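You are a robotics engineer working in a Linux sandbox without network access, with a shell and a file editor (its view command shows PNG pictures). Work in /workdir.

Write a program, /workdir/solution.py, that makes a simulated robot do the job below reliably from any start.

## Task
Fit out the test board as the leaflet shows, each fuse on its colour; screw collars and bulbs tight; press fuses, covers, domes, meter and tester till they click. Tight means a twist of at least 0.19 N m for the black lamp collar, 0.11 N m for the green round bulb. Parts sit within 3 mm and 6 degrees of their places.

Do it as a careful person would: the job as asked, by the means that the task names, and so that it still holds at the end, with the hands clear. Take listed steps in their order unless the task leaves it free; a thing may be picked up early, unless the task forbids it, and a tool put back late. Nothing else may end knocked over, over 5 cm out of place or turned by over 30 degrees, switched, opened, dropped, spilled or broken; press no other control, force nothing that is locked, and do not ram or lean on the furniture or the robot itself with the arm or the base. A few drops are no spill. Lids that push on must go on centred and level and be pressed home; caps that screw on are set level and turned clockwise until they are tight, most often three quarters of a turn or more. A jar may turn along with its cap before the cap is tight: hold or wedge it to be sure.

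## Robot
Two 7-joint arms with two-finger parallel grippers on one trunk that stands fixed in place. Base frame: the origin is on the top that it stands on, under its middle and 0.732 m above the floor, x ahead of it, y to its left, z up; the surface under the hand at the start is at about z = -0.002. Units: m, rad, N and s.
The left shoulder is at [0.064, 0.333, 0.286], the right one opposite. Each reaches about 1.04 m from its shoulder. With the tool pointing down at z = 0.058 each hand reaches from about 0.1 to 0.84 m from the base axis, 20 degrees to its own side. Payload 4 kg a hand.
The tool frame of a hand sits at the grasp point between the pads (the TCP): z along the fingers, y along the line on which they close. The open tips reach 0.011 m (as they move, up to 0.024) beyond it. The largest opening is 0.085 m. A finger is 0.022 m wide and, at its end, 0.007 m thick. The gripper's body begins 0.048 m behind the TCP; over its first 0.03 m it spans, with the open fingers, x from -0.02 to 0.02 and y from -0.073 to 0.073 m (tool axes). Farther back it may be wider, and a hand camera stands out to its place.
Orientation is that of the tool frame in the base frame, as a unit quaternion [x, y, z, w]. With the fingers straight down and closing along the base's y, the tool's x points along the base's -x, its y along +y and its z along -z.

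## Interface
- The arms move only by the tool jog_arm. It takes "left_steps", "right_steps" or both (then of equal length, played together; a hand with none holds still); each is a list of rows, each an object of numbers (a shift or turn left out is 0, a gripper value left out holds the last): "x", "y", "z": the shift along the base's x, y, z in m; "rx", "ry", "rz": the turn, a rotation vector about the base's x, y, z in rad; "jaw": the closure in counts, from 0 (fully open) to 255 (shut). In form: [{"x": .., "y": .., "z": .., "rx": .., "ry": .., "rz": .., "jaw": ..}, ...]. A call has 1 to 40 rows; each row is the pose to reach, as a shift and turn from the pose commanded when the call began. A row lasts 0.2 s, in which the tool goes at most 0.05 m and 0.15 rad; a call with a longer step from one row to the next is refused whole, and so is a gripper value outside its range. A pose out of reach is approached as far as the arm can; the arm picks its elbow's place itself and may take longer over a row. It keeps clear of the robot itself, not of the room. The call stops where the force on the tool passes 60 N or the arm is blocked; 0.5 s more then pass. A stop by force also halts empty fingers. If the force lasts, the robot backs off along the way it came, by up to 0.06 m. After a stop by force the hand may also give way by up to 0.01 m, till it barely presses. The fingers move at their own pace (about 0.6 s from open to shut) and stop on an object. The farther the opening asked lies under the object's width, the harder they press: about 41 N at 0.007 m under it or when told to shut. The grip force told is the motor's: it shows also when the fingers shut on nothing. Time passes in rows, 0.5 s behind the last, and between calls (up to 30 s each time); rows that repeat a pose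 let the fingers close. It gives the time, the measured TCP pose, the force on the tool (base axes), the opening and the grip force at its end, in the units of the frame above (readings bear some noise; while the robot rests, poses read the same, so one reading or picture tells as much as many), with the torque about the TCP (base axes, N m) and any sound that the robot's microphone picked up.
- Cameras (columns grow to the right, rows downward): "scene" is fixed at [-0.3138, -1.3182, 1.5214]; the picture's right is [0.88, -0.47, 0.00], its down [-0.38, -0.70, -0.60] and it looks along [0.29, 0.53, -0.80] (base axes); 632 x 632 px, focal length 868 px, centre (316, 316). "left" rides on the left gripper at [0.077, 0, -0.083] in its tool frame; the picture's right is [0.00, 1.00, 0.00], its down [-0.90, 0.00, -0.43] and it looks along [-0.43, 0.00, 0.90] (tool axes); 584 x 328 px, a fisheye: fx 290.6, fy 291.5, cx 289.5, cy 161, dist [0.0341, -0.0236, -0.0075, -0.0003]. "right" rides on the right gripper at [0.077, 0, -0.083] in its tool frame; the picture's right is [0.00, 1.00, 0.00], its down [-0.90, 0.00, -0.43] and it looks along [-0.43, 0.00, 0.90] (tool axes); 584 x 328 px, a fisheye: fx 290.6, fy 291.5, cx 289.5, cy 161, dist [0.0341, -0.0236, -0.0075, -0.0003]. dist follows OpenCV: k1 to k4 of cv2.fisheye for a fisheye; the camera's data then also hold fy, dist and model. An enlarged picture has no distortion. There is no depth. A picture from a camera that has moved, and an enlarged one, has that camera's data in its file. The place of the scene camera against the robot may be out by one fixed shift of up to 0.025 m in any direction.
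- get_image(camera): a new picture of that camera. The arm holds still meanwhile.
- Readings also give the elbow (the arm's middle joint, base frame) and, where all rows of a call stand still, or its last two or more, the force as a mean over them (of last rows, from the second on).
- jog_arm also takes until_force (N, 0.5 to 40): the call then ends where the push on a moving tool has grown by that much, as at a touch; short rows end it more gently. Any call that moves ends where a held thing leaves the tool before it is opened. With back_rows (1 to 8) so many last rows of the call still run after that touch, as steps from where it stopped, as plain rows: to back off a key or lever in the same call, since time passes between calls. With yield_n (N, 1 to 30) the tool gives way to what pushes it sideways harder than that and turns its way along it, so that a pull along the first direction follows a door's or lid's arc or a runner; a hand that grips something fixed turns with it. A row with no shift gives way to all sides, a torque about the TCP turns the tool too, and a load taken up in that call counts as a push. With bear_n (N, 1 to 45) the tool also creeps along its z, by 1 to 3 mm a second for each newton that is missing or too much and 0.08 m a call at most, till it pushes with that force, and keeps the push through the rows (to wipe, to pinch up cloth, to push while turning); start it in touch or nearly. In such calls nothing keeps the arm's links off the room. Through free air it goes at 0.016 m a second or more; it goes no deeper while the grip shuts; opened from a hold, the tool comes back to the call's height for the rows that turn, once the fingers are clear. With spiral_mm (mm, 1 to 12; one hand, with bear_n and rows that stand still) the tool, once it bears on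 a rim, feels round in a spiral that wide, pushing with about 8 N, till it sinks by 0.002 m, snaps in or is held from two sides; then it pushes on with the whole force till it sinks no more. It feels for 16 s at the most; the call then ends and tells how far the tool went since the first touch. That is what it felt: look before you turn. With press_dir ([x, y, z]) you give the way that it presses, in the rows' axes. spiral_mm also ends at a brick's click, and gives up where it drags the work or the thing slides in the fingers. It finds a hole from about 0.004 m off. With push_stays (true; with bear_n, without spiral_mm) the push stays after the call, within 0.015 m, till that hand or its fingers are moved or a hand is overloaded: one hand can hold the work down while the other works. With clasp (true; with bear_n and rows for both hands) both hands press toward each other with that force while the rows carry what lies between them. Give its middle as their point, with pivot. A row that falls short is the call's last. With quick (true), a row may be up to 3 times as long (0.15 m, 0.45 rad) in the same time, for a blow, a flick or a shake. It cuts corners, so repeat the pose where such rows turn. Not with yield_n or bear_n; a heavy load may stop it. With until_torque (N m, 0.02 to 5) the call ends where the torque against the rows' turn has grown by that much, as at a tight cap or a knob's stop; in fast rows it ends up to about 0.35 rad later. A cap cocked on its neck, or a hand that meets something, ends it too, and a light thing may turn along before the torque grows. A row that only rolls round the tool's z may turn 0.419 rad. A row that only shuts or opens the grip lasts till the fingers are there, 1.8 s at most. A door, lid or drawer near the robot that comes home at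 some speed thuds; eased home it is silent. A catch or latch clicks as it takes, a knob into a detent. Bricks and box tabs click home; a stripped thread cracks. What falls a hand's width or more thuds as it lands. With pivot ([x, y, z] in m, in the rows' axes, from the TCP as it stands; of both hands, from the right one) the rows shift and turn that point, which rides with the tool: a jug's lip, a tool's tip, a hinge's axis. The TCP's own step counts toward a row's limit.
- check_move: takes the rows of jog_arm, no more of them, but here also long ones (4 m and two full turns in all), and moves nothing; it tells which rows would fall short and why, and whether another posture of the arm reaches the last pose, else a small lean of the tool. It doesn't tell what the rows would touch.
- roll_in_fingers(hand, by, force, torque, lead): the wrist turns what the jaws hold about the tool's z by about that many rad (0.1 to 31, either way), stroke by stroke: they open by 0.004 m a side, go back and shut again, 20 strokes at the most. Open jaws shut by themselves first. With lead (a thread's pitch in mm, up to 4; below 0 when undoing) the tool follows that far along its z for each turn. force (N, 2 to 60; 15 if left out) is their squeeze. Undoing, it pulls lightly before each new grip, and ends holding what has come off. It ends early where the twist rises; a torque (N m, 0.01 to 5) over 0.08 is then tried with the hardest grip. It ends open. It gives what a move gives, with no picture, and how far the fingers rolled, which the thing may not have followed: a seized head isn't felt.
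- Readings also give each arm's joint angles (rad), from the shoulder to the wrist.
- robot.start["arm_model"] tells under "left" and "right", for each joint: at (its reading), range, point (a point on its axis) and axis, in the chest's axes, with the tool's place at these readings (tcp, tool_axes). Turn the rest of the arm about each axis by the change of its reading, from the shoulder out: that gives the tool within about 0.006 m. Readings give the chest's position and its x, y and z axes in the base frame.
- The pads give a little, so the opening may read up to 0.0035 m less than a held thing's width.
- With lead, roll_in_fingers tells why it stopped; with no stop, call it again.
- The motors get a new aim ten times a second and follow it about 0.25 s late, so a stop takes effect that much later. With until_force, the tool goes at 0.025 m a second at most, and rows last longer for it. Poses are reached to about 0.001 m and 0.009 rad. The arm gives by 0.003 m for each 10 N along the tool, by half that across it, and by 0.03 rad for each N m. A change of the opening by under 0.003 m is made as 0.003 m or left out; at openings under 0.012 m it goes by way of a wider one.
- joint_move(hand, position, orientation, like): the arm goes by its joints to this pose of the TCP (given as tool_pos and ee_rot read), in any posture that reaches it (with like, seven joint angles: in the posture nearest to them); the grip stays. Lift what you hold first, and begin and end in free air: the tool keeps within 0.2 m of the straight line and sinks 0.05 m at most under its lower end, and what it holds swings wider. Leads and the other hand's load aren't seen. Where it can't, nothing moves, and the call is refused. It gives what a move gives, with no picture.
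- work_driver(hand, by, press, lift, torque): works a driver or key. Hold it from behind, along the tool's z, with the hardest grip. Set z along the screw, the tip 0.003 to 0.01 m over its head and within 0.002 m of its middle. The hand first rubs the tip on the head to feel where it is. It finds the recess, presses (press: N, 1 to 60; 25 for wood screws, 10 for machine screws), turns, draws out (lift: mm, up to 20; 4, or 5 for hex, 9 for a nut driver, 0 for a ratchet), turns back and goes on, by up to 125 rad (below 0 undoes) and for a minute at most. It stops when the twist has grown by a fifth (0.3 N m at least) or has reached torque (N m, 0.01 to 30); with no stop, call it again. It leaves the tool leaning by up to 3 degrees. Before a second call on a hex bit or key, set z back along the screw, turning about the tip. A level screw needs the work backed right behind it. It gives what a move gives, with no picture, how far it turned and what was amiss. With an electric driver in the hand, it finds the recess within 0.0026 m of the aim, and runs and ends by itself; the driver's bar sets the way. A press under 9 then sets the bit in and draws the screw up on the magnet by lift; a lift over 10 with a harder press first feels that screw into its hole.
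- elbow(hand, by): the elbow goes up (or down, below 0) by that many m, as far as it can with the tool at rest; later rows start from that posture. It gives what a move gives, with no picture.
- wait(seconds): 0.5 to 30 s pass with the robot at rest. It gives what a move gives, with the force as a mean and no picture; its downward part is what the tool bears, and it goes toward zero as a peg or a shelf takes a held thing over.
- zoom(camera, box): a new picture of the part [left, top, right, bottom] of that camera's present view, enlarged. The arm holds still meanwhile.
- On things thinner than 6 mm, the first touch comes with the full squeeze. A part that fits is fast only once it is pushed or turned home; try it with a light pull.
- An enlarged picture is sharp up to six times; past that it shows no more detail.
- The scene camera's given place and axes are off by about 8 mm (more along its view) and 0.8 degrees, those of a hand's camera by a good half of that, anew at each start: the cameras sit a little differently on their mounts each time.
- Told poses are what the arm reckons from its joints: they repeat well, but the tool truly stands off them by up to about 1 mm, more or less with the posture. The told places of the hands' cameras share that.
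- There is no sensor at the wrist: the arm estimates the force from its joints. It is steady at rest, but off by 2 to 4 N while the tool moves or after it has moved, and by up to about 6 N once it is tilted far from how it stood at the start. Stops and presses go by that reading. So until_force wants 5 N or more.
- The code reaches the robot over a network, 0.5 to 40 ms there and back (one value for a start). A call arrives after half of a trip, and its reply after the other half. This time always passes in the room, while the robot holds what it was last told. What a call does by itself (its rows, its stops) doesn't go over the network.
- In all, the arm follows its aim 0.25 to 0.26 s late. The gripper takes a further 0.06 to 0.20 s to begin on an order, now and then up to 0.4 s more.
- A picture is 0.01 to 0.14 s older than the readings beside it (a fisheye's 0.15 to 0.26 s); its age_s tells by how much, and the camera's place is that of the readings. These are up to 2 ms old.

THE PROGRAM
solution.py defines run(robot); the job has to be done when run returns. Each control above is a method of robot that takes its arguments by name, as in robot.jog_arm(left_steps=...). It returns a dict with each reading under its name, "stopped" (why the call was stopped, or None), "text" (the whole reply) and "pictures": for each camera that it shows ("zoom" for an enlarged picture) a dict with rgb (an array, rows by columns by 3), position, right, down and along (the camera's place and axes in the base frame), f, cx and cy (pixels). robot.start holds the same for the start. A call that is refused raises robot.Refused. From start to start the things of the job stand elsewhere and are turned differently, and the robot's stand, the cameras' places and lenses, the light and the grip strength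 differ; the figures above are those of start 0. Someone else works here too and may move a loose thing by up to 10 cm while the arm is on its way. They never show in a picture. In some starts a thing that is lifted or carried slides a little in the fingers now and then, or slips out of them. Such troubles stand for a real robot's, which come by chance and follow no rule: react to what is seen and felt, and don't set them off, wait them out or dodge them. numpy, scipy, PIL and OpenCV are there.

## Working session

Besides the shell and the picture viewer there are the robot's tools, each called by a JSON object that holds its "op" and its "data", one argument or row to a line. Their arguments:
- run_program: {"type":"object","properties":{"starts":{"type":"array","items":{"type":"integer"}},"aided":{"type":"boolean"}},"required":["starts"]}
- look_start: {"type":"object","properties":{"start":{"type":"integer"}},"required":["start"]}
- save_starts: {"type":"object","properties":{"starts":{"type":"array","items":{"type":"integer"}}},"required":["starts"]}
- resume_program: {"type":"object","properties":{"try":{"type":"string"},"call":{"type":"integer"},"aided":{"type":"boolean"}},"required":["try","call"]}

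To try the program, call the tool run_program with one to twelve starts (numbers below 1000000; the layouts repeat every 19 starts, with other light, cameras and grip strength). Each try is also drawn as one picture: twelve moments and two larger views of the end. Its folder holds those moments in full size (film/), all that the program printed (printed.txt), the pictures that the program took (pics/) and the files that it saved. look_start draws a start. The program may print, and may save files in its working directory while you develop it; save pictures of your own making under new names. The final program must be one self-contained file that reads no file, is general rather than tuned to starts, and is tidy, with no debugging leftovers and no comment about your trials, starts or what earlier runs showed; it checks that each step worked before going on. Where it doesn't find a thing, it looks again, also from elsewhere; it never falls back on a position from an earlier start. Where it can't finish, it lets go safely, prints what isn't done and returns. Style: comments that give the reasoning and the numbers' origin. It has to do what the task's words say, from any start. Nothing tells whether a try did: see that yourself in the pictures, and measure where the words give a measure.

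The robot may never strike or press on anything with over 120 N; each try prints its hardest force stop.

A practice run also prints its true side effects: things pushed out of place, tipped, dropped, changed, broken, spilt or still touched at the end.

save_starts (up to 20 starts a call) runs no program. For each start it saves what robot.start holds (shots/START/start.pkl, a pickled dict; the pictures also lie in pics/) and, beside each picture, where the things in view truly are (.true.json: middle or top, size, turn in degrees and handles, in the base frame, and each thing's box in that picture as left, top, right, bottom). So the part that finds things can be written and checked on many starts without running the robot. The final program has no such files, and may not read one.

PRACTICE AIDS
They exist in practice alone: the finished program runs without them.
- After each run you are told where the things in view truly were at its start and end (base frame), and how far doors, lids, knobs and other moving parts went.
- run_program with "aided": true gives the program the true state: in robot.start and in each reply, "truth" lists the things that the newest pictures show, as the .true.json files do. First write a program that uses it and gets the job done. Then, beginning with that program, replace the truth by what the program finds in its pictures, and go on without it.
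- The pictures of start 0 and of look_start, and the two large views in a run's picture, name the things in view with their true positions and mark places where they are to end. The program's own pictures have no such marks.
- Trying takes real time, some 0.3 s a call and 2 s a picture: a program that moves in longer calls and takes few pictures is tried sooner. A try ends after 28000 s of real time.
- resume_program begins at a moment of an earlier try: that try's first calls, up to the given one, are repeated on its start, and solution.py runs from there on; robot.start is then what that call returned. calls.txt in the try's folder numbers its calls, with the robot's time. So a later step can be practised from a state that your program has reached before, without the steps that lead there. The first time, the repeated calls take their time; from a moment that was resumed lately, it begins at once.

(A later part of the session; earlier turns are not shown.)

```bash
cd /workdir && cat src/80_handling.py
```

```text
# ----------------------------------------------------------------------------
# Picking parts up and laying them down
# ----------------------------------------------------------------------------

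Plan = namedtuple("Plan", "cost take put")


def reaches(world, part, pose):
    """Every arm and hold that gets at a part in this pose, the easiest first."""
    found = []
    for hold, arm in itertools.product(part.kind.holds, world.arms):
        if reach := world.reach(arm, hold, part, pose):
            extra = hold.cost + 0.7 * arm.parked + part.tries[arm] + part.tries[hold[1:]]
            found.append(reach._replace(cost=reach.cost + extra))
    return sorted(found, key=lambda reach: reach.cost)


def as_held(part):
    """The hold that a hand has on a part now, in the form that reaches() gives."""
    return [Reach(0, part.arm, part.hold._replace(pose=inverse(part.in_hand)), part.pose, None)]


def plan_move(world, part, takes, goal, most=np.inf):
    """The easiest way to put a part at a goal after one of these takes; None if all cost more than most."""
    best = None
    for take in takes:
        if put := world.reach(take.arm, take.hold, part, goal, most - take.cost):
            best = Plan(take.cost + put.cost, take, put)
            most = best.cost - 0.2
    return best


def free_spots(world, part):
    """Roomy places on the bench in easy reach, the best first."""
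    rated = []
    for spot in world.cells[25:-25:10, 20:-50:10].reshape(-1, 3):
        away = min(np.linalg.norm((spot - shoulder)[:2]) for shoulder in SHOULDER.values())
        room = world.room(spot[None] + 10 * MM * UP, 0.12, part)
        if room > part.shape.radius:
            rated.append((abs(away - 0.42) + 0.15 * np.linalg.norm(spot - part.middle) - 4 * room, spot))
    spots = []
    for _, spot in sorted(rated, key=lambda item: item[0]):
        if all(np.linalg.norm(spot - other) > 0.15 for other in spots):
            spots.append(spot)
    return spots[:4]


def plan_regrip(world, part, takes, last_holds):
    """A move to a free place on the bench, where the part can then be taken with one of the last holds.

    Where there is none, any move will do that leaves it more upright or in easier reach.
    """
    spots, best = free_spots(world, part), None
    for rest in part.kind.rests:
        for spot, yaw in itertools.product(spots, np.arange(0, 360, 30) * DEG):
            stage, most = frame(spot) @ turn(z=yaw) @ rest, best.cost - 0.3 if best else np.inf
            if first := plan_move(world, part, takes[:12], stage, most):
                second = plan_move(world, part, last_holds, stage, min(most - first.cost, 12))
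                cost = first.cost + (second.cost if second else 12)
                best = first._replace(cost=cost) if cost < most else best
        if best:
            return best


def grip(world, part, arm, hold):
    """From over a part, go down round it, looking twice on the way, as it may have been moved."""
    for height in (0.035, 0.0):
        view = world.view(arm, part.middle, 0.07).without(part)
        before = part.pose
        found = settle([view], part, 6 * MM)
        trace("  settle", round(found, 2), step_between(before, part.pose) * 1e3)
        if found < RECOGNISED - 0.1:
            world.parts.remove(part)
            raise Setback(f"the {part.kind.name} is not where it was")
        tool = part.pose @ hold.pose
        if world.cramp(tool, hold.width, part, spare=0.0) == np.inf:
            raise Setback(f"there is no room round the {part.kind.name}")
        if np.linalg.norm((tool - arm.pose)[:2, 3]) > 2 * MM or angle_between(tool[:3, 1], arm.pose[:3, 1]) > 3 * DEG:
            arm.line(raised(tool, arm.pose[2, 3] - tool[2, 3]))
        arm.lower(raised(tool, height))
        if apart(arm.pose, raised(tool, height)) > 3 * MM:
            raise Setback(f"the fingers met something on the way down to the {part.kind.name}")
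    arm.fingers(0.0)
    if not -4.5 * MM < arm.opening - hold.width < 2.5 * MM:  # the pads give by up to 3.5 mm
        arm.fingers(open_for(max(hold.width, arm.opening)))
        raise Setback(f"the fingers did not close on the {part.kind.name}")
    part.arm, part.hold, part.in_hand = arm, hold, inverse(arm.pose) @ part.pose


def pick(world, part, take):
    arm, part.pose = take.arm, take.part_pose
    part.tries.update((arm, take.hold[1:]))
    arm.fingers(open_for(take.hold.width))
    travel(world, arm, take.joints, raised(part.pose @ take.hold.pose, HOVER))
    observe(world, arm, part.middle, 0.16)
    if part not in world.parts:
        raise Setback(f"the {part.kind.name} has been moved")
    grip(world, part, arm, take.hold)
    part.tries.clear()
    arm.line(raised(arm.aim, HOVER))


def check_hold(view, part):
    """Measure how a part sits in the fingers, in which it may have slid or turned."""
    part.pose, support = search(part.shape, [view.without(part)], part.pose, (0.003, 0.0004, 0.003, 0.01, 0.1, 0.01),
                                3 * MM, 0.72, part.hold.pose, tries=20)
    trace("  in hand", round(support, 2), step_between(part.pose @ part.hold.pose, part.arm.pose) * 1e3)
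    if support < 0.4:
        raise Setback(f"the {part.kind.name} does not sit in the fingers as it should")
    part.in_hand = inverse(part.arm.pose) @ part.pose


def let_go(part):
    arm, part.arm = part.arm, None
    part.pose = arm.pose @ part.in_hand
    arm.fingers(open_for(part.hold.width))
    arm.line(raised(arm.aim, HOVER))


def lay_down(world, part, put):
    """Set a held part on the bench, after a look that the place is still free."""
    arm = part.arm
    travel(world, arm, put.joints, raised(put.part_pose @ put.hold.pose, HOVER))
    view, _ = observe(world, arm, put.part_pose[:3, 3], 0.16)
    if world.room(carry(put.part_pose, part.shape.spot), 5 * MM, part) < 5 * MM:
        raise Setback("the free place has been taken")
    with suppress(Setback):
        check_hold(view, part)
    tool = put.part_pose @ inverse(part.in_hand)
    arm.line(raised(tool, 0.03))
    arm.lower(raised(tool, -1 * MM))
    let_go(part)
    part.pose, part.askew = put.part_pose, False
```

```bash
cd /workdir && cat src/45_kinds.py src/50_world.py src/60_moves.py
```

```text
# ----------------------------------------------------------------------------
# The kinds of part, and how each can be held
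# ----------------------------------------------------------------------------

ROUND = 24  # a round part is tried at every 15 degrees
PINCH_DEPTH = 8.0  # mm from the finger tips to the middle of the pinch
LEANS = np.array(sorted([*range(-63, 64, 9), *range(76, 181, 13), *range(-76, -180, -13)], key=abs)) * DEG
Hold = namedtuple("Hold", "pose width lean cost")  # the tool's pose in the part's frame


def laid(shape, pose):
    """The pose, shifted so that the shape touches the plane z = 0 with its middle over the origin."""
    return shift(*-Body(shape, pose).middle[:2], -carry(pose, shape.outline)[:, 2].min()) @ pose


def rests(shape, turns):
    """The ways a shape can lie by itself on a level top, the most upright first."""
    poses = {}
    for side in (np.eye(4), turn(z=np.pi / 2))[:1 if turns == ROUND else 2]:
        hull = ConvexHull(carry(side, shape.outline)[:, ::2].round(6))
        weight = carry(side, shape.spot.mean(0))[::2]
        for (a, b), (x, z, _) in zip(hull.points[hull.simplices], hull.equations):
            steady = min((weight - a) @ unit(b - a), (weight - b) @ unit(a - b)) > 4.5 * MM
            if steady and (turns == 1 or x > -1e-6):
                pose = turn(y=np.arctan2(x, -z)) @ side
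                poses[tuple(pose[2].round(2))] = laid(shape, pose)
    return sorted(poses.values(), key=lambda pose: -pose[2, 2])


def hold_on(shape, closing, height, cost, lean):
    # A leaning finger dips its corner, 6 mm off its middle line; the pinch moves up by as much.
    dip = 6 * abs(np.sin(lean)) - (PINCH_DEPTH - 5) * (1 - np.cos(lean))
    tips = shift(z=(height + dip) * MM) @ pointing(closing * DEG, lean) @ shift(z=PINCH_DEPTH * MM)
    x, y, z = carry(inverse(tips), shape.spot).T
    width = np.ptp(y[(np.abs(x) < 11 * MM) & (z < 0)])
    return Hold(tips @ shift(z=-tip_reach(width)), width, lean, cost)


class Kind:
    """A sort of part.

    turns: in how many turns about its z it is the same. Each grip gives the closing line's turn from the
    part's y (degrees), the pinch's height (mm) and a cost for the less sure ones.
    """

    def __init__(self, name, count, solids, colour, turns, grips):
        self.name, self.count, self.colour, self.turns = name, count, colour, turns
        self.shape = Shape(solids, 1.2)
        self.spins = np.array([turn(z=2 * np.pi * k / turns) for k in range(turns)])
        self.rests = rests(self.shape, turns)
        self.holds = [hold_on(self.shape, *grip, lean) for lean in LEANS for grip in grips]

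    def alike(self, pose):
        """All poses in which the part would look and fit the same."""
        return pose @ self.spins


# Each pinch is as low as the bench and the part's place on the board leave room for the tips.
FUSES = {colour: Kind(f"{colour} fuse", 1, fuse_solids(colour), colour, 2, [(0, 11, 0)])
         for colour in ("blue", "yellow", "red")}
COVER = Kind("fuse cover", 3, cover_solids(), "white", 2, [(0, 18, 0), (0, 28, 0.5), (90, 20, 1)])
SWITCH = Kind("switch", 2, switch_solids(), "white", 2, [(closing, 15, 0) for closing in range(0, 180, 15)])
DOME = Kind("switch dome", 2, dome_solids(), "dark", ROUND, [(0, 10.5, 0)])
METER = Kind("meter", 1, meter_solids(), "dark", 1, [(closing, 29, 0) for closing in range(0, 360, 90)])
TESTER = Kind("tester", 1, tester_solids(), "orange", 1, [(closing, 33, 0) for closing in range(0, 360, 90)])
HOLDER = Kind("lamp holder", 2, holder_solids(), "white", ROUND, [(0, 18, 0)])
COLLAR = Kind("lamp collar", 2, collar_solids(), "dark", ROUND, [(0, 25, 0)])
BULB = Kind("bulb", 2, bulb_solids(), "green", ROUND, [(0, GLOBE_Z - 3, 0)])
KINDS = (*FUSES.values(), COVER, SWITCH, DOME, METER, TESTER, HOLDER, COLLAR, BULB)


# ----------------------------------------------------------------------------
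# What is where, and how a hand can get at it
# ----------------------------------------------------------------------------

BOARD, RACK, LEAFLET = Shape(board_solids(), 2), Shape(rack_solids(), 2), Shape(leaflet_solids(), 6)
WALL, OTHER_WORK, PADS = Shape(wall_solids(), 12), Shape(other_work_solids(), 50), Shape(pad_solids(), 1)
HOVER = 0.07  # a lift that takes the tips, or a held part, over everything that lies on the bench
TALLEST = 0.05  # what lies on the bench is lower than this, and may have been moved
CELL = 4 * MM
Reach = namedtuple("Reach", "cost arm hold part_pose joints")  # the joints are those at the hover height


class Part(Body):
    def __init__(self, kind, pose, askew=False):
        super().__init__(kind.shape, pose)
        self.kind, self.askew, self.fitted = kind, askew, False
        self.tries = Counter()  # per arm and per hold, so that what has failed is not just repeated
        self.arm = self.hold = self.in_hand = None  # who holds it, how, and its pose in that tool's frame


class World:
    def __init__(self, robot):
        self.arms = [Arm(robot, hand) for hand in HANDS]
        self.board = self.last_seen = None
        self.swivels = itertools.cycle((0, 0, 0, 1.5, -1.5, 0.7, -0.7))  # so that no search repeats an earlier one
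        self.wall = Body(WALL, shift(0.52))  # till the real one is found, the hands stay this near
        self.bench = 0.0  # its height is within a centimetre of this till the board is found
        self.fixtures, self.parts = [Body(stand_shape(), np.eye(4)), self.wall], []

    def cells(self):
        """A grid over the work area: the bench's depth, and 0.6 m or so to each side of the board."""
        x, y = np.meshgrid(np.arange(-0.4, 0.425, CELL), np.arange(-0.605, 0.66, CELL), indexing="ij")
        return carry(self.board.pose, np.dstack([x, y, 0 * x]))

    def covered(self, bodies):
        """Which cells lie under these bodies."""
        under = [body.hides(self.cells.reshape(-1, 3), body.middle + 10 * UP) for body in bodies]
        return np.any(under, 0).reshape(self.cells.shape[:2])

    def lacking(self):
        """The kinds of which fewer parts are known than the leaflet lists."""
        return [kind for kind in KINDS if sum(part.kind is kind for part in self.parts) < kind.count]

    def loose(self):
        return [part for part in self.parts if not part.fitted and not part.arm]

    def low_fixtures(self):
        """What a part may come to lie on."""
        return [body for body in self.fixtures if body.shape in (BOARD, RACK)]

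    def has_place_for(self, part):
        """Whether a part could lie there: its middle is not inside anything else that is known."""
        return self.room(part.middle[None], 5 * MM) >= 5 * MM

    def other(self, arm):
        return self.arms[1 - self.arms.index(arm)]

    def load(self, *arms):
        """The part that one of these arms holds, if any."""
        return next((part for part in self.parts if part.arm in arms), None)

    def view(self, arm, target, radius):
        if load := self.load(arm):
            load.pose = arm.pose @ load.in_hand
        blockers = arm.bodies() + self.other(arm).bodies() + self.fixtures + self.parts
        return View(arm.picture(target, radius), arm.mount_error, blockers)

    def room(self, points, limit, but=None, more=()):
        """How near the points come to anything that stands on the bench, up to limit."""
        low, high = points.min(0) - limit, points.max(0) + limit
        for body in [*self.fixtures, *self.parts, *more]:
            middle = body.middle
            if body is not but and np.linalg.norm(np.clip(middle, low, high) - middle) < body.shape.radius:
                limit = min(limit, body.distance(points, max(limit, 0)))
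        return limit

    def cramp(self, tool, width, part, spare=1 * MM):
        """A cost for how closely things stand round a hand that is open over a part; inf if it has no room."""
        fingers, rest = (carry(tool, points) for points in hand_points(round(open_for(width) / MM)))
        if fingers[:, 2].min() < self.bench + spare or rest[:, 2].min() < self.bench + 6 * spare:
            return np.inf
        cost = 0.0
        for points, least, ample in ((fingers, 2 * spare - 1 * MM, 6 * MM), (rest, 6 * spare, 30 * MM)):
            room = self.room(points, ample, part)
            if room < least:
                return np.inf
            cost += 1.5 * (1 - room / ample)
        return cost

    def reach(self, arm, hold, part, place, most=np.inf):
        """The easiest way for an arm to have this hold on a part at a place; None if all cost more than most."""
        options, best = [], None
        for pose in part.kind.alike(place) if most > 0 else ():
            tool = pose @ hold.pose
            slant = 3 * np.arccos(np.clip(-tool[2, 2], -1, 1)) + 6 * abs(tool[2, 1])
            if slant < min(most, 5.5) and tool[2, 2] < -0.3:
                joints, cost = posture(arm.hand, raised(tool, HOVER))
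                if joints is not None:
                    options.append(Reach(cost + slant + 0.1 * abs(joints[6]), arm, hold, pose, joints))
        for option in sorted(options, key=lambda option: option.cost):
            if option.cost >= most:
                break
            tool = option.part_pose @ hold.pose
            joints, cost = posture(arm.hand, tool, option.joints)
            if joints is not None and np.abs(joints - option.joints)[4:].max() < 0.8:
                cost += option.cost + self.cramp(tool, hold.width, part)
                if cost < most and self.can_come_down(option, joints, part):
                    best, most = option._replace(cost=cost), cost - 0.2
        return best

    def can_come_down(self, reach, low_joints, part):
        """Whether hand and arm have room from the hover height down, with the other arm parked."""
        other, tool = self.other(reach.arm), reach.part_pose @ reach.hold.pose
        forearm = np.vstack([carry(links(reach.arm.hand, joints)[1].pose, LINKS[1].spot)
                             for joints in (reach.joints, low_joints)])
        both = np.vstack([forearm, carry(raised(tool, HOVER), hand_points(round(FULLY_OPEN / MM))[1])])
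        return (self.room(forearm, 15 * MM) >= 15 * MM
                and all(link.distance(both, 15 * MM) >= 15 * MM for link in links(other.hand, other.park_joints))
                and all(self.cramp(raised(tool, HOVER * k / 3), reach.hold.width, part) < np.inf for k in (1, 2, 3)))

    def way_room(self, arm, start, end):
        """The least room, up to 25 mm, that hand, forearm and load have between two postures."""
        load, others, room = self.load(arm), self.other(arm).bodies(), 25 * MM
        riding = np.vstack(hand_points(round(arm.opening / MM)))[::3]
        if load:
            riding = np.vstack([riding, carry(load.in_hand, load.shape.spot[::10])])
        steps = np.linspace(start, end, int(np.abs(end - start).max() / 0.05) + 2)
        for joints in np.vstack([steps[k::4] for k in range(4)]):  # a blocked way shows early in coarse steps
            elbow, wrist, tool = arm_frames(arm.hand, joints)
            points = np.vstack([carry(tool, riding), carry(wrist @ shift(z=-FOREARM), LINKS[1].spot)])
            room = min(self.room(points, room, load, others), points[:, 2].min() - self.bench - TALLEST)
            if room <= 0:
                break
        return room

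    def route(self, arm, goal):
        """A clear way to a posture, as the postures to pass: straight, or else higher, or else by detours."""
        start = arm.joints
        needed = max(0.7 * min(self.way_room(arm, q, q) for q in (start, goal)), 1 * MM)

        def above(joints, height):
            return posture(arm.hand, raised(arm_frames(arm.hand, joints)[2], height), joints)[0]

        def clear(*way):
            return all(q is not None for q in way) and all(self.way_room(arm, *leg) >= needed for leg in zip(way, way[1:]))

        vias = [[]] + [[above(q, height) for q in ends]
                       for height in (0.05, 0.12, 0.25) for ends in ([start], [goal], [start, goal])]
        for via in vias:
            if clear(start, *via, goal):
                return [start, *via, goal]
        # Grow ways from both ends in turn, by ever wilder steps, till two of them can be joined.
        chance, these, those = np.random.default_rng(0), [[goal]], [[start]]
        for wildness in np.linspace(0.2, 0.9, 1000):
            these, those = those, these
            way = these[int(len(these) * chance.random() ** 2)]
            via = way[-1] + chance.random() * (those[0][0] - way[-1]) + wildness * chance.normal(size=7)
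            via = np.clip(via, 0.15 - JOINT_LIMIT, JOINT_LIMIT - 0.15)
            if via[3] > 0.3 and clear(way[-1], via):  # the elbow stays bent
                these.append([*way, via])
                rest = min(those, key=lambda other: np.linalg.norm(other[-1] - via))
                if clear(via, rest[-1]):
                    return (these[-1] + rest[::-1])[::1 if way[0] is start else -1]
        raise Setback("no clear way there")


def open_for(width):
    """An opening with 5 mm to spare on each side of a part."""
    return min(width + 10 * MM, FULLY_OPEN)


# ----------------------------------------------------------------------------
# Getting about
# ----------------------------------------------------------------------------

OVERVIEW = 0.55  # from this height one picture takes in half of the work area


def draw_in(arm):
    """Bring a hand up and toward its shoulder, as it may start close to the wall or the leaflet."""
    outward = unit((arm.pose[:3, 3] - SHOULDER[arm.hand]) * (1, 1, 0))
    arm.line(frame(SHOULDER[arm.hand] + 0.33 * outward + 0.12 * UP, arm.pose[:3, :3]))


def stages(hand, start, end):
    """Postures that cut a swing into legs which joint_move takes as they are, by half its limits."""
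    path = np.array([arm_frames(hand, joints)[2][:3, 3] for joints in np.linspace(start, end, 9)])
    bulge = np.linalg.norm(path - np.linspace(path[0], path[-1], 9), axis=1).max()
    if bulge < 0.1 and path[:, 2].min() > path[[0, -1], 2].min() - 0.025:
        return [end]
    return stages(hand, start, (start + end) / 2) + stages(hand, (start + end) / 2, end)


def swing_to(world, arm, joints, pose):
    way = world.route(arm, joints)
    for via in sum((stages(arm.hand, *leg) for leg in zip(way, way[1:])), [])[:-1]:
        arm.swing(via)
    arm.swing(joints, pose)


def park(world, arm):
    if not arm.parked:
        swing_to(world, arm, arm.park_joints, arm.park_pose)


def travel(world, arm, joints, pose):
    park(world, world.other(arm))
    swing_to(world, arm, joints, pose)


def go_look(world, arm, target, distance, lean=CAMERA_LEAN, swivel=0.0):
    """Aim a hand's camera at a point from about this distance, tool lean and turn about the vertical."""
    outward = np.arctan2(*(target - SHOULDER[arm.hand])[1::-1])
    options = []
    for more_lean, more_swivel, stretch in itertools.product(
            np.arange(-30, 76, 15) * DEG, np.arange(-180, 180, 30) * DEG, (1, 1.3, 1.7)):
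        pose = pointing(outward + np.pi + swivel + more_swivel, lean + more_lean)
        pose[:3, 3] = target - carry(pose @ CAMERA, (0, 0, distance * stretch))
        joints, cost = posture(arm.hand, pose, arm.joints)
        if joints is not None:
            options.append((cost + 2 * abs(more_lean) + abs(more_swivel) + 2 * stretch, joints, pose))
    for _, joints, pose in sorted(options, key=lambda option: option[0]):
        eye, spot = carry(pose, CAMERA[:3, 3]), target[None] + 0.02 * UP
        hidden = any(body.hides(spot, eye)[0] for body in world.fixtures if body is not world.board)
        if not hidden and world.way_room(arm, joints, joints) > 20 * MM:
            return travel(world, arm, joints, pose)
    raise Setback("no place to look from")


def look_at(world, target, distance, swivel):
    """Look down on a point with the arm that gets there more easily, and return that arm."""
    first, second = sorted(world.arms, key=lambda arm: np.linalg.norm(target - SHOULDER[arm.hand]) + 0.1 * arm.parked)
    with suppress(Setback):
        go_look(world, first, target, distance, swivel=swivel)
        return first
    go_look(world, second, target, distance, swivel=swivel)
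    return second
```

```bash
cd /workdir && cat src/30_body.py src/40_arm.py src/15_things.py
```

```text
# ----------------------------------------------------------------------------
# The robot's body: its arms' kinematics and the room that it takes up
# ----------------------------------------------------------------------------

# From robot.start["arm_model"] turned back to zero: ball shoulder, hinged elbow, ball wrist.
SHOULDER = {"left": np.array([0.06, 0.33, 0.286]), "right": np.array([0.06, -0.33, 0.286])}
UPPER_ARM, FOREARM, WRIST_TO_TCP = 0.4208, 0.3144, 0.3095
JOINT_SIGN = {"left": np.array([-1, 1, 1, 1, 1, 1, 1]), "right": np.array([1, 1, -1, 1, -1, 1, -1])}
JOINT_LIMIT = np.array([3.054, 2.199, 3.054, 2.530, 3.054, 2.042, 3.054])
WRIST_RANGE = (0.252, 0.726)  # the elbow's range gives 0.243 to 0.735; the rest is left for corrections

# The hand camera's data and the largest opening, from the robot's description.
CAMERA = frame((0.077, 0, -0.083), np.array([(0, 1, 0), (-0.9024, 0, -0.4308), (-0.4308, 0, 0.9024)]).T)
CAMERA_LEAN = np.arcsin(0.4308)
FULLY_OPEN = 0.085


def pointing(yaw, lean=0.0):
    """A tool orientation: fingers down, then leant about their closing line (camera side up), then turned."""
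    return turn(z=yaw) @ turn(y=np.pi + lean)


def zyz_angles(axes):
    """Both sets of z-y-z angles for a stack of rotation matrices."""
    a = np.arctan2(axes[:, 1, 2], axes[:, 0, 2])
    b = np.arccos(np.clip(axes[:, 2, 2], -1, 1))
    c = np.arctan2(axes[:, 2, 1], -axes[:, 2, 0])
    return np.c_[a, b, c], wrap(np.c_[a + np.pi, -b, c + np.pi])


def posture(hand, pose, near=None):
    """Joint angles for a tool pose and how awkward they are; (None, inf) if it is out of reach.

    A high elbow is preferred, as it stays clear of everything, and so are joints far from their ends.
    """
    wrist = pose[:3, 3] - WRIST_TO_TCP * pose[:3, 2] - SHOULDER[hand]
    length = np.linalg.norm(wrist)
    if not WRIST_RANGE[0] < length < WRIST_RANGE[1]:
        return None, np.inf
    line = wrist / length
    above = unit(UP - line * line[2])
    along = (UPPER_ARM ** 2 - FOREARM ** 2 + length ** 2) / (2 * length)
    swivel = np.arange(-60, 61, 6)[:, None] * DEG
    elbow = along * line + np.sqrt(UPPER_ARM ** 2 - along ** 2) * (
        np.cos(swivel) * above + np.sin(swivel) * np.cross(line, above))
    upper, fore = elbow / UPPER_ARM, (wrist - elbow) / FOREARM
    hinge = unit(np.cross(upper, fore))
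    shoulders = zyz_angles(np.stack([np.cross(hinge, upper), hinge, upper], 2))
    wrists = zyz_angles(np.stack([np.cross(hinge, fore), hinge, fore], 1) @ (pose[:3, :3] * (-1, -1, 1)))
    bend = np.arccos(np.sum(upper * fore, 1))
    joints = np.vstack([np.c_[s, bend, w] for s in shoulders for w in wrists]) * JOINT_SIGN[hand]
    room = np.delete(JOINT_LIMIT - np.abs(joints), 3, 1)
    cost = np.tile(np.abs(swivel[:, 0]), 4) + 3 * np.maximum(0.6 - room, 0).sum(1) + 0.2 * np.abs(joints[:, 2])
    cost[room.min(1) < 0.1] = np.inf
    best = np.argmin(cost if near is None else cost + 0.15 * np.abs(joints - near).sum(1))
    return (joints[best], cost[best]) if np.isfinite(cost[best]) else (None, np.inf)


def arm_frames(hand, joints):
    """Poses of the elbow, the wrist and the tool."""
    q = joints * JOINT_SIGN[hand]
    elbow = frame(SHOULDER[hand]) @ turn(z=q[0]) @ turn(y=q[1]) @ shift(z=UPPER_ARM)
    wrist = elbow @ turn(z=q[2]) @ turn(y=q[3]) @ shift(z=FOREARM)
    return elbow, wrist, wrist @ turn(z=q[4]) @ turn(y=q[5]) @ shift(z=WRIST_TO_TCP) @ turn(z=q[6] + np.pi)


LINKS = [Shape([(lathe([(55, -50), (55, length / MM + 50)], sides=12), "any")], 15) for length in (UPPER_ARM, FOREARM)]


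def links(hand, joints):
    """The upper arm and the forearm."""
    elbow, wrist, _ = arm_frames(hand, joints)
    return [Body(LINKS[0], elbow @ shift(z=-UPPER_ARM)), Body(LINKS[1], wrist @ shift(z=-FOREARM))]


def tip_reach(opening):
    """How far the finger tips stand beyond the TCP: they swing on 57 mm links from 10.5 mm when open."""
    return (np.sqrt(57.15 ** 2 - (opening / MM / 2 - 5) ** 2) - 32.5) * MM


def hand_solids(opening):
    """The hand's outline in the tool frame (mm), measured in side views of it."""
    y, tip = opening / MM / 2, tip_reach(opening) / MM
    solids = [block((-20, 20), (-44, 44), (-100, -48)),                         # palm
              lathe([(38, -98), (38, -262), (50, -290), (50, -350)], sides=16),  # body and wrist
              block((-53, -30), (-22, 22), (-121, -82)),                        # box on its back
              np.vstack([block((70, 94), (-13, 13), (-114, -80)), block((94, 105), (-13, 13), (-114, -100))]),
              block((36, 75), (-6, 6), (-127, -102)),                           # the camera and its stalk
              np.vstack([block((30, 83), (-48, 48), (-163, -140)), lathe([(38, -195)], sides=8)])]  # wrist housing
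    pad = [(x, y + t, tip - z) for t in (0, 6.6) for w, z in ((11, 37.5), (11, 3), (8, 0)) for x in (-w, w)]
    back = [(x, y + t, tip - z) for x in (-8, 8) for t, z in ((6, 1), (9, 1), (14, 9), (14, 38), (6, 38))]
    links = [(x, a, z) for x in (-19.5, 19.5) for a, z in (
        (y + 1, tip - 38), (y + 15, tip - 38), (y + 33, tip - 45), (y + 33, tip - 55), (72, -80), (68, -95), (9, -80))]
    return solids + [np.array(part) * (1, side, 1) for part in (pad, back, links) for side in (-1, 1)]


@functools.cache
def hand_shape(opening_mm):
    return Shape([(s, "any") for s in hand_solids(opening_mm * MM)], 7)


@functools.cache
def hand_points(opening_mm):
    """Points all over the fingers, which pass things by a millimetre or two, and sparser ones over the rest."""
    solids = [(s, "any") for s in hand_solids(opening_mm * MM)]
    fingers, rest = Shape(solids[6:10], 4), Shape(solids[:6] + solids[10:], 9)
    return (np.vstack([fingers.outline, fingers.edge, fingers.spot]),
            np.vstack([rest.outline, rest.edge[rest.sharp], rest.spot]))


def stand_shape():
    """What stands on the bench for good: the arms' feet and the camera mast between them (base frame)."""
    solids = [lathe([(52, -10), (52, 60), (40, 105)], sides=16), block((-112, 82), (-32, 32), (100, 128)),
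              np.vstack([lathe([(19, 120)], sides=8), lathe([(19, 760)], -157, sides=8)]),
              block((-190, -70), (-60, 60), (720, 900))]
    for x, y, _ in np.array(list(SHOULDER.values())) / MM:
        solids += [block(span(x, 108), span(y, 108), (-10, 8)), lathe([(48, 0), (48, 170)], x, y, 16),
                   lathe([(48, 170), (64, 230), (64, 340)], x, y, 16)]
    return Shape([(s, "any") for s in solids], 10)



# ----------------------------------------------------------------------------
# One arm with its fingers and camera
# ----------------------------------------------------------------------------

class Setback(Exception):
    """A step did not go as planned; the message says how."""


def expect_free(reply):
    if reply["stopped"]:
        raise Setback(f"a move was cut short: {reply['stopped']}")


TOUCH = 8.0  # N; clear of the 2 to 6 N by which the force reading is off


class Arm:
    def __init__(self, robot, hand):
        self.robot, self.hand = robot, hand
        self.lens = robot.start["pictures"][hand]
        self.mount_error = np.eye(4)  # the camera's true pose in its told frame
        # Parked, it stands high and out to its own side, where the other arm never goes.
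        side = np.sign(SHOULDER[hand][1])
        self.park_pose = frame(SHOULDER[hand] + (0, 0.37 * side, 0.12)) @ pointing(-side * np.pi / 2)
        self.park_joints = posture(hand, self.park_pose)[0]
        self.clicked = False  # whether a catch was heard to take since this was cleared
        self.note(robot.start)

    def note(self, reply):
        def reading(name):
            return np.array(reply[f"{self.hand}_{name}"], float)

        self.pose = self.aim = frame(reading("tool_pos"), Rotation.from_quat(reading("ee_rot")).as_matrix())
        self.joints, self.opening = reading("joint angles"), float(reading("grip_width"))
        self.clicked |= any(sound in (reply.get("heard") or "") for sound in ("snap", "click"))
        return reply

    def note_aim(self, aim):
        """Rows count from the commanded pose, off which the tool stands by a random half millimetre."""
        if np.all(np.abs(step_between(aim, self.pose)) < [2.5 * MM] * 3 + [0.02] * 3):
            self.aim = aim

    @property
    def parked(self):
        return np.abs(self.joints - self.park_joints).max() < 0.5 and apart(self.pose, self.park_pose) < 0.02

    def bodies(self):
        return [Body(hand_shape(round(self.opening / MM)), self.pose), *links(self.hand, self.joints)]

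    def jog(self, poses, opening=None, **options):
        rows, start = [], self.aim
        for pose in poses:
            spin = Rotation.from_matrix(pose[:3, :3] @ start[:3, :3].T).as_rotvec()
            step = np.r_[pose[:3, 3] - start[:3, 3], spin].round(5)
            rows.append(dict(zip(("x", "y", "z", "rx", "ry", "rz"), step.tolist())))
            if opening is not None:
                rows[-1]["jaw"] = round(255 * float(np.clip(1 - opening / FULLY_OPEN, 0, 1)))
        reply = self.note(self.robot.jog_arm(**{f"{self.hand}_steps": rows}, **options))
        aim, way = poses[-1], step_between(start, poses[-1])
        if reply["stopped"]:  # then the commanded pose lies on the way, as far along as the tool got
            aim = nudged(start, way * (step_between(start, self.pose)[:3] @ way[:3]) / (way[:3] @ way[:3] + 1e-9))
        if "bear_n" in options:  # then it lies under the tool by what the arm gives, 0.3 mm a newton
            aim = raised(aim, self.pose[2, 3] - aim[2, 3] - 0.3 * MM * options["bear_n"])
        self.note_aim(aim)
        return reply

    def rows_to(self, goal, speed):
        """Poses along a straight way. The last is repeated, as the arm lags and a picture is older still."""
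        step = step_between(self.aim, goal)
        rows = int(max(np.linalg.norm(step[:3]) / (0.2 * speed), np.linalg.norm(step[3:]) / 0.12)) + 1
        return [nudged(self.aim, step * part) for part in (*np.linspace(0, 1, min(rows, 38) + 1)[1:], 1, 1)]

    def line(self, goal):
        expect_free(self.jog(self.rows_to(goal, 0.12)))

    def lower(self, goal):
        """Go slowly toward a pose, and stop at a touch."""
        self.jog(self.rows_to(goal, 0.025), until_force=TOUCH)

    def bear_down(self, force):
        self.jog([self.aim] * 10, bear_n=force, press_dir=(0, 0, -1))

    def fingers(self, opening):
        self.jog([self.aim] * 2, opening)

    def roll(self, angle, torque):
        """Turn what stands between the fingers along a 2 mm thread. Tells whether it took this torque."""
        reply = self.robot.roll_in_fingers(hand=self.hand, by=angle, force=20, torque=torque, lead=2 * angle / abs(angle))
        return "torque" in (self.note(reply)["stopped"] or "")

    def swing(self, joints, pose=None):
        """Go by the joints to a posture. Where joint_move declines, the tool takes the same way by rows."""
        pose = arm_frames(self.hand, joints)[2] if pose is None else pose
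        try:
            expect_free(self.note(self.robot.joint_move(
                hand=self.hand, position=pose[:3, 3].tolist(), like=joints.tolist(),
                orientation=Rotation.from_matrix(pose[:3, :3]).as_quat().tolist())))
            self.note_aim(pose)
        except self.robot.Refused:
            rows = int(np.abs(joints - self.joints) @ (25, 25, 20, 15, 8, 8, 8)) + 2  # by each joint's leverage
            way = [arm_frames(self.hand, q)[2] for q in np.linspace(self.joints, joints, rows)[1:]] + [pose] * 2
            for first in range(0, len(way), 40):
                expect_free(self.jog(way[first:first + 40]))
            if apart(self.pose, pose) > 5 * MM:
                raise Setback("the arm does not get there") from None

    def picture(self, target, radius):
        """An enlarged picture of what lies within about this radius of a point."""
        x, y, depth = carry(inverse(self.pose @ CAMERA @ self.mount_error), target)
        slopes = np.array([(x - radius, y), (x + radius, y)]) / max(depth, 0.05)
        size = np.linalg.norm(slopes, axis=1, keepdims=True)
        ends = self.lens["f"] * np.arctan(size) * slopes / size + (self.lens["cx"], self.lens["cy"])  # a fisheye
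        rows, columns = self.lens["rgb"].shape[:2]
        # The picture is the square round the box, so a flat box sets its middle and width. A box that has to
        # be moved into the frame grows by as much.
        row = np.clip(ends[:, 1].mean(), 6, rows - 6)
        left, right = ends[:, 0] + np.array([-1, 1]) * abs(row - ends[:, 1].mean())
        left = np.clip(left, 0, columns - 40)
        box = [left, row - 5, np.clip(right, left + 40, columns), row + 5]
        return self.robot.zoom(camera=self.hand, box=[int(side) for side in box])["pictures"]["zoom"]

# All measures below (mm) were taken from enlarged hand-camera pictures of the things.
# Board frame: origin under its middle on the bench, x toward the lamps' side, y toward the fuses' end.
BOARD_TOP, PLINTH_TOP, SOCKET_TOP = 16.0, 24.0, 39.0
ROW = 52.0
FUSE_Y = (34.0, 92.0, 150.0)
RING_Y = (-52.0, -138.0)
SOCKET_Y, METER_Y = 50.0, 135.0


def board_solids():
    t, p, s = BOARD_TOP, PLINTH_TOP, SOCKET_TOP
    solids = [(block((-108.5, 100), (-190, 188.5), (0, t)), "any"),
              (block(span(6.3, 5.8), (-142, 190), (t + 1.4, t + 2)), "white"),
              (block(span(ROW, 60), span(SOCKET_Y, 60), (t + 2, s)), "white"),
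              (block(span(ROW, 53.4), span(METER_Y, 53.4), (t, 35)), "dark"),
              (block(span(ROW, 45.4), span(METER_Y, 45.4), (35, 35)), "any"),
              (block(span(ROW + 11, 9.2), span(SOCKET_Y, 5.2), (s, s)), "any")]
    for side in (-1, 1):
        solids.append((block(span(ROW - 11, 5.2), span(SOCKET_Y + 11 * side, 7.6), (s, s)), "any"))
    for y in FUSE_Y:
        solids += [(block(span(-ROW, 84), span(y, 40), (t, p), 1.5), "white"),
                   (block(span(-ROW, 28), span(y, 20), (p, p)), "any")]
        for end, side in itertools.product((-1, 1), repeat=2):
            solids.append((block(span(-ROW + 22 * end, 7.7), span(y + 12.4 * side, 1.8), (p, 40)), "any"))
    for y in RING_Y:
        for x, inner in ((-ROW, 22.8), (ROW, 20.7)):
            solids += [(lathe([(34, t), (34, p - 1), (33, p)], x, y), "any"),
                       (lathe([(24.5, p), (24.5, p + 5)], x, y), "any"),
                       (lathe([(inner, p + 5)], x, y), "any")]
    return solids


def lying(points, height):
    """A turned body laid along x, its axis at this height."""
    return points[:, [2, 0, 1]] + (0, 0, height)


def fuse_solids(colour):
    return [(lying(lathe([(10.6, -16), (10.6, 16)]), 10.7), colour),
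            (lying(lathe([(10.8, 16), (10.8, 28), (9.9, 29)]), 10.7), "any"),
            (lying(lathe([(10.8, -16), (10.8, -28), (9.9, -29)]), 10.7), "any")]


def cover_solids():
    return [(block(span(0, 76), span(0, 36), (0, 31), 1.2), "white"),
            (lathe([(3, 31.2)], 26), "any"), (lathe([(3, 31.2)], -26), "any")]


def switch_solids():
    return [(lathe([(21, 0), (21, 14.5), (19.5, 16)]), "white"),
            (lathe([(6, 16), (6, 25), (5, 26)]), "any"),
            (lathe([(2.5, 26), (2.5, 35), (1.2, 39)]), "any"),
            (lathe([(3, 16.3)], y=14), "any"), (lathe([(3, 16.3)], y=-14), "any")]


def dome_solids():
    return [(lathe([(28.5, 0), (28.5, 10), (26, 21), (16, 24), (6.9, 25)]), "dark"),
            (lathe([(6.9, 25)]), "any")]


def meter_solids():
    return [(block(span(0, 44), span(0, 44), (0, 20), 1.4), "dark"),
            (block(span(0, 50), span(0, 50), (19, 32), 1.5), "dark"),
            (block((-9.8, 22), span(0, 44), (32.3, 32.3)), "white")]


def tester_solids():
    solids = [(block(span(0, 46), span(0, 45), (20, 46), 3.5), "orange"),
              (block(span(11, 8), span(0, 4), (0, 20)), "any")]
    for side in (-1, 1):
        solids.append((block(span(-11, 4), span(11 * side, 6.4), (3.2, 20)), "any"))
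    return solids + [(lathe([(3.9, 46.2)], 10, y), "red") for y in (-11, 0, 11)]


def holder_solids():
    return [(lathe([(20, 0), (20, 4)]), "white"), (lathe([(17.25, 4), (17.25, 30)]), "white"),
            (lathe([(15, 30)]), "any")]


def collar_solids():
    return [(lathe([(28.5, 0), (28.5, 12), (22, 15.5)]), "dark"),
            (lathe([(22, 15.5), (22, 29)]), "dark"), (lathe([(18, 29)]), "any")]


GLOBE_Z, GLOBE_R = 52.5, 22.5


def bulb_solids():
    globe = [(GLOBE_R * np.cos(a), GLOBE_Z + GLOBE_R * np.sin(a)) for a in np.linspace(-25, 88, 14) * DEG]
    return [(lathe([(4, 0), (12.3, 6), (12.3, 25.5)]), "any"),
            (lathe([(13, 25.5), globe[0]]), "white"), (lathe(globe), "green")]


RACK_TOP, RACK_HOLES = 26.0, (0.0, 68.0)


def rack_solids():
    return [(block(span(0, 200), span(0, 66), (0, RACK_TOP)), "any"),
            (block(span(-68, 34), span(0, 32), (RACK_TOP, RACK_TOP)), "any")] + [
        (lathe([(14.2, RACK_TOP)], x), "any") for x in RACK_HOLES]


def leaflet_solids():
    """An A3 card with four by three panels that leans back by 31 degrees; the origin is under its lower edge."""
    card = [block((0, 3), span(0, 420), (0, 297))] + [
        block((-0.2, 1), span(y, 99), span(z, 85)) for y in (-150, -50, 50, 150) for z in (53, 139, 224)]
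    return [(carry(shift(z=5) @ turn(y=31 * DEG), points), "any") for points in card] + [
        (block((10, 188), span(0, 420), (0, 3)), "any")]


def wall_solids():
    """The wall behind the bench; the origin is at its foot."""
    return [(block((0, 400), (-800, 1000), (0, 1300)), "any")]


def other_work_solids():
    """The bench beyond this job's share, where other kits and their leaflets stand (board frame)."""
    return [(block((-450, 450), y, (0, 120)), "any") for y in ((700, 1500), (-1400, -680))] + [
        (block((170, 450), y, (0, 280)), "any") for y in ((700, 1500), (-1400, -720))]


def pad_solids():
    """The open fingers' pads in the tool frame: a dark lining on a grey plate, rounded at the tip."""
    rim = [(side * (6 + 5 * np.cos(a)), 5.5 + 5 * np.sin(a)) for side in (-1, 1) for a in np.arange(0, 91, 15) * DEG]
    rim += [(-11, -27), (11, -27)]
    return [(np.array([(x, side * y, z) for x, z in rim for y in layer]), "any")
            for side in (-1, 1) for layer in ((42.65, 44.2), (44.2, 49.2))]
```

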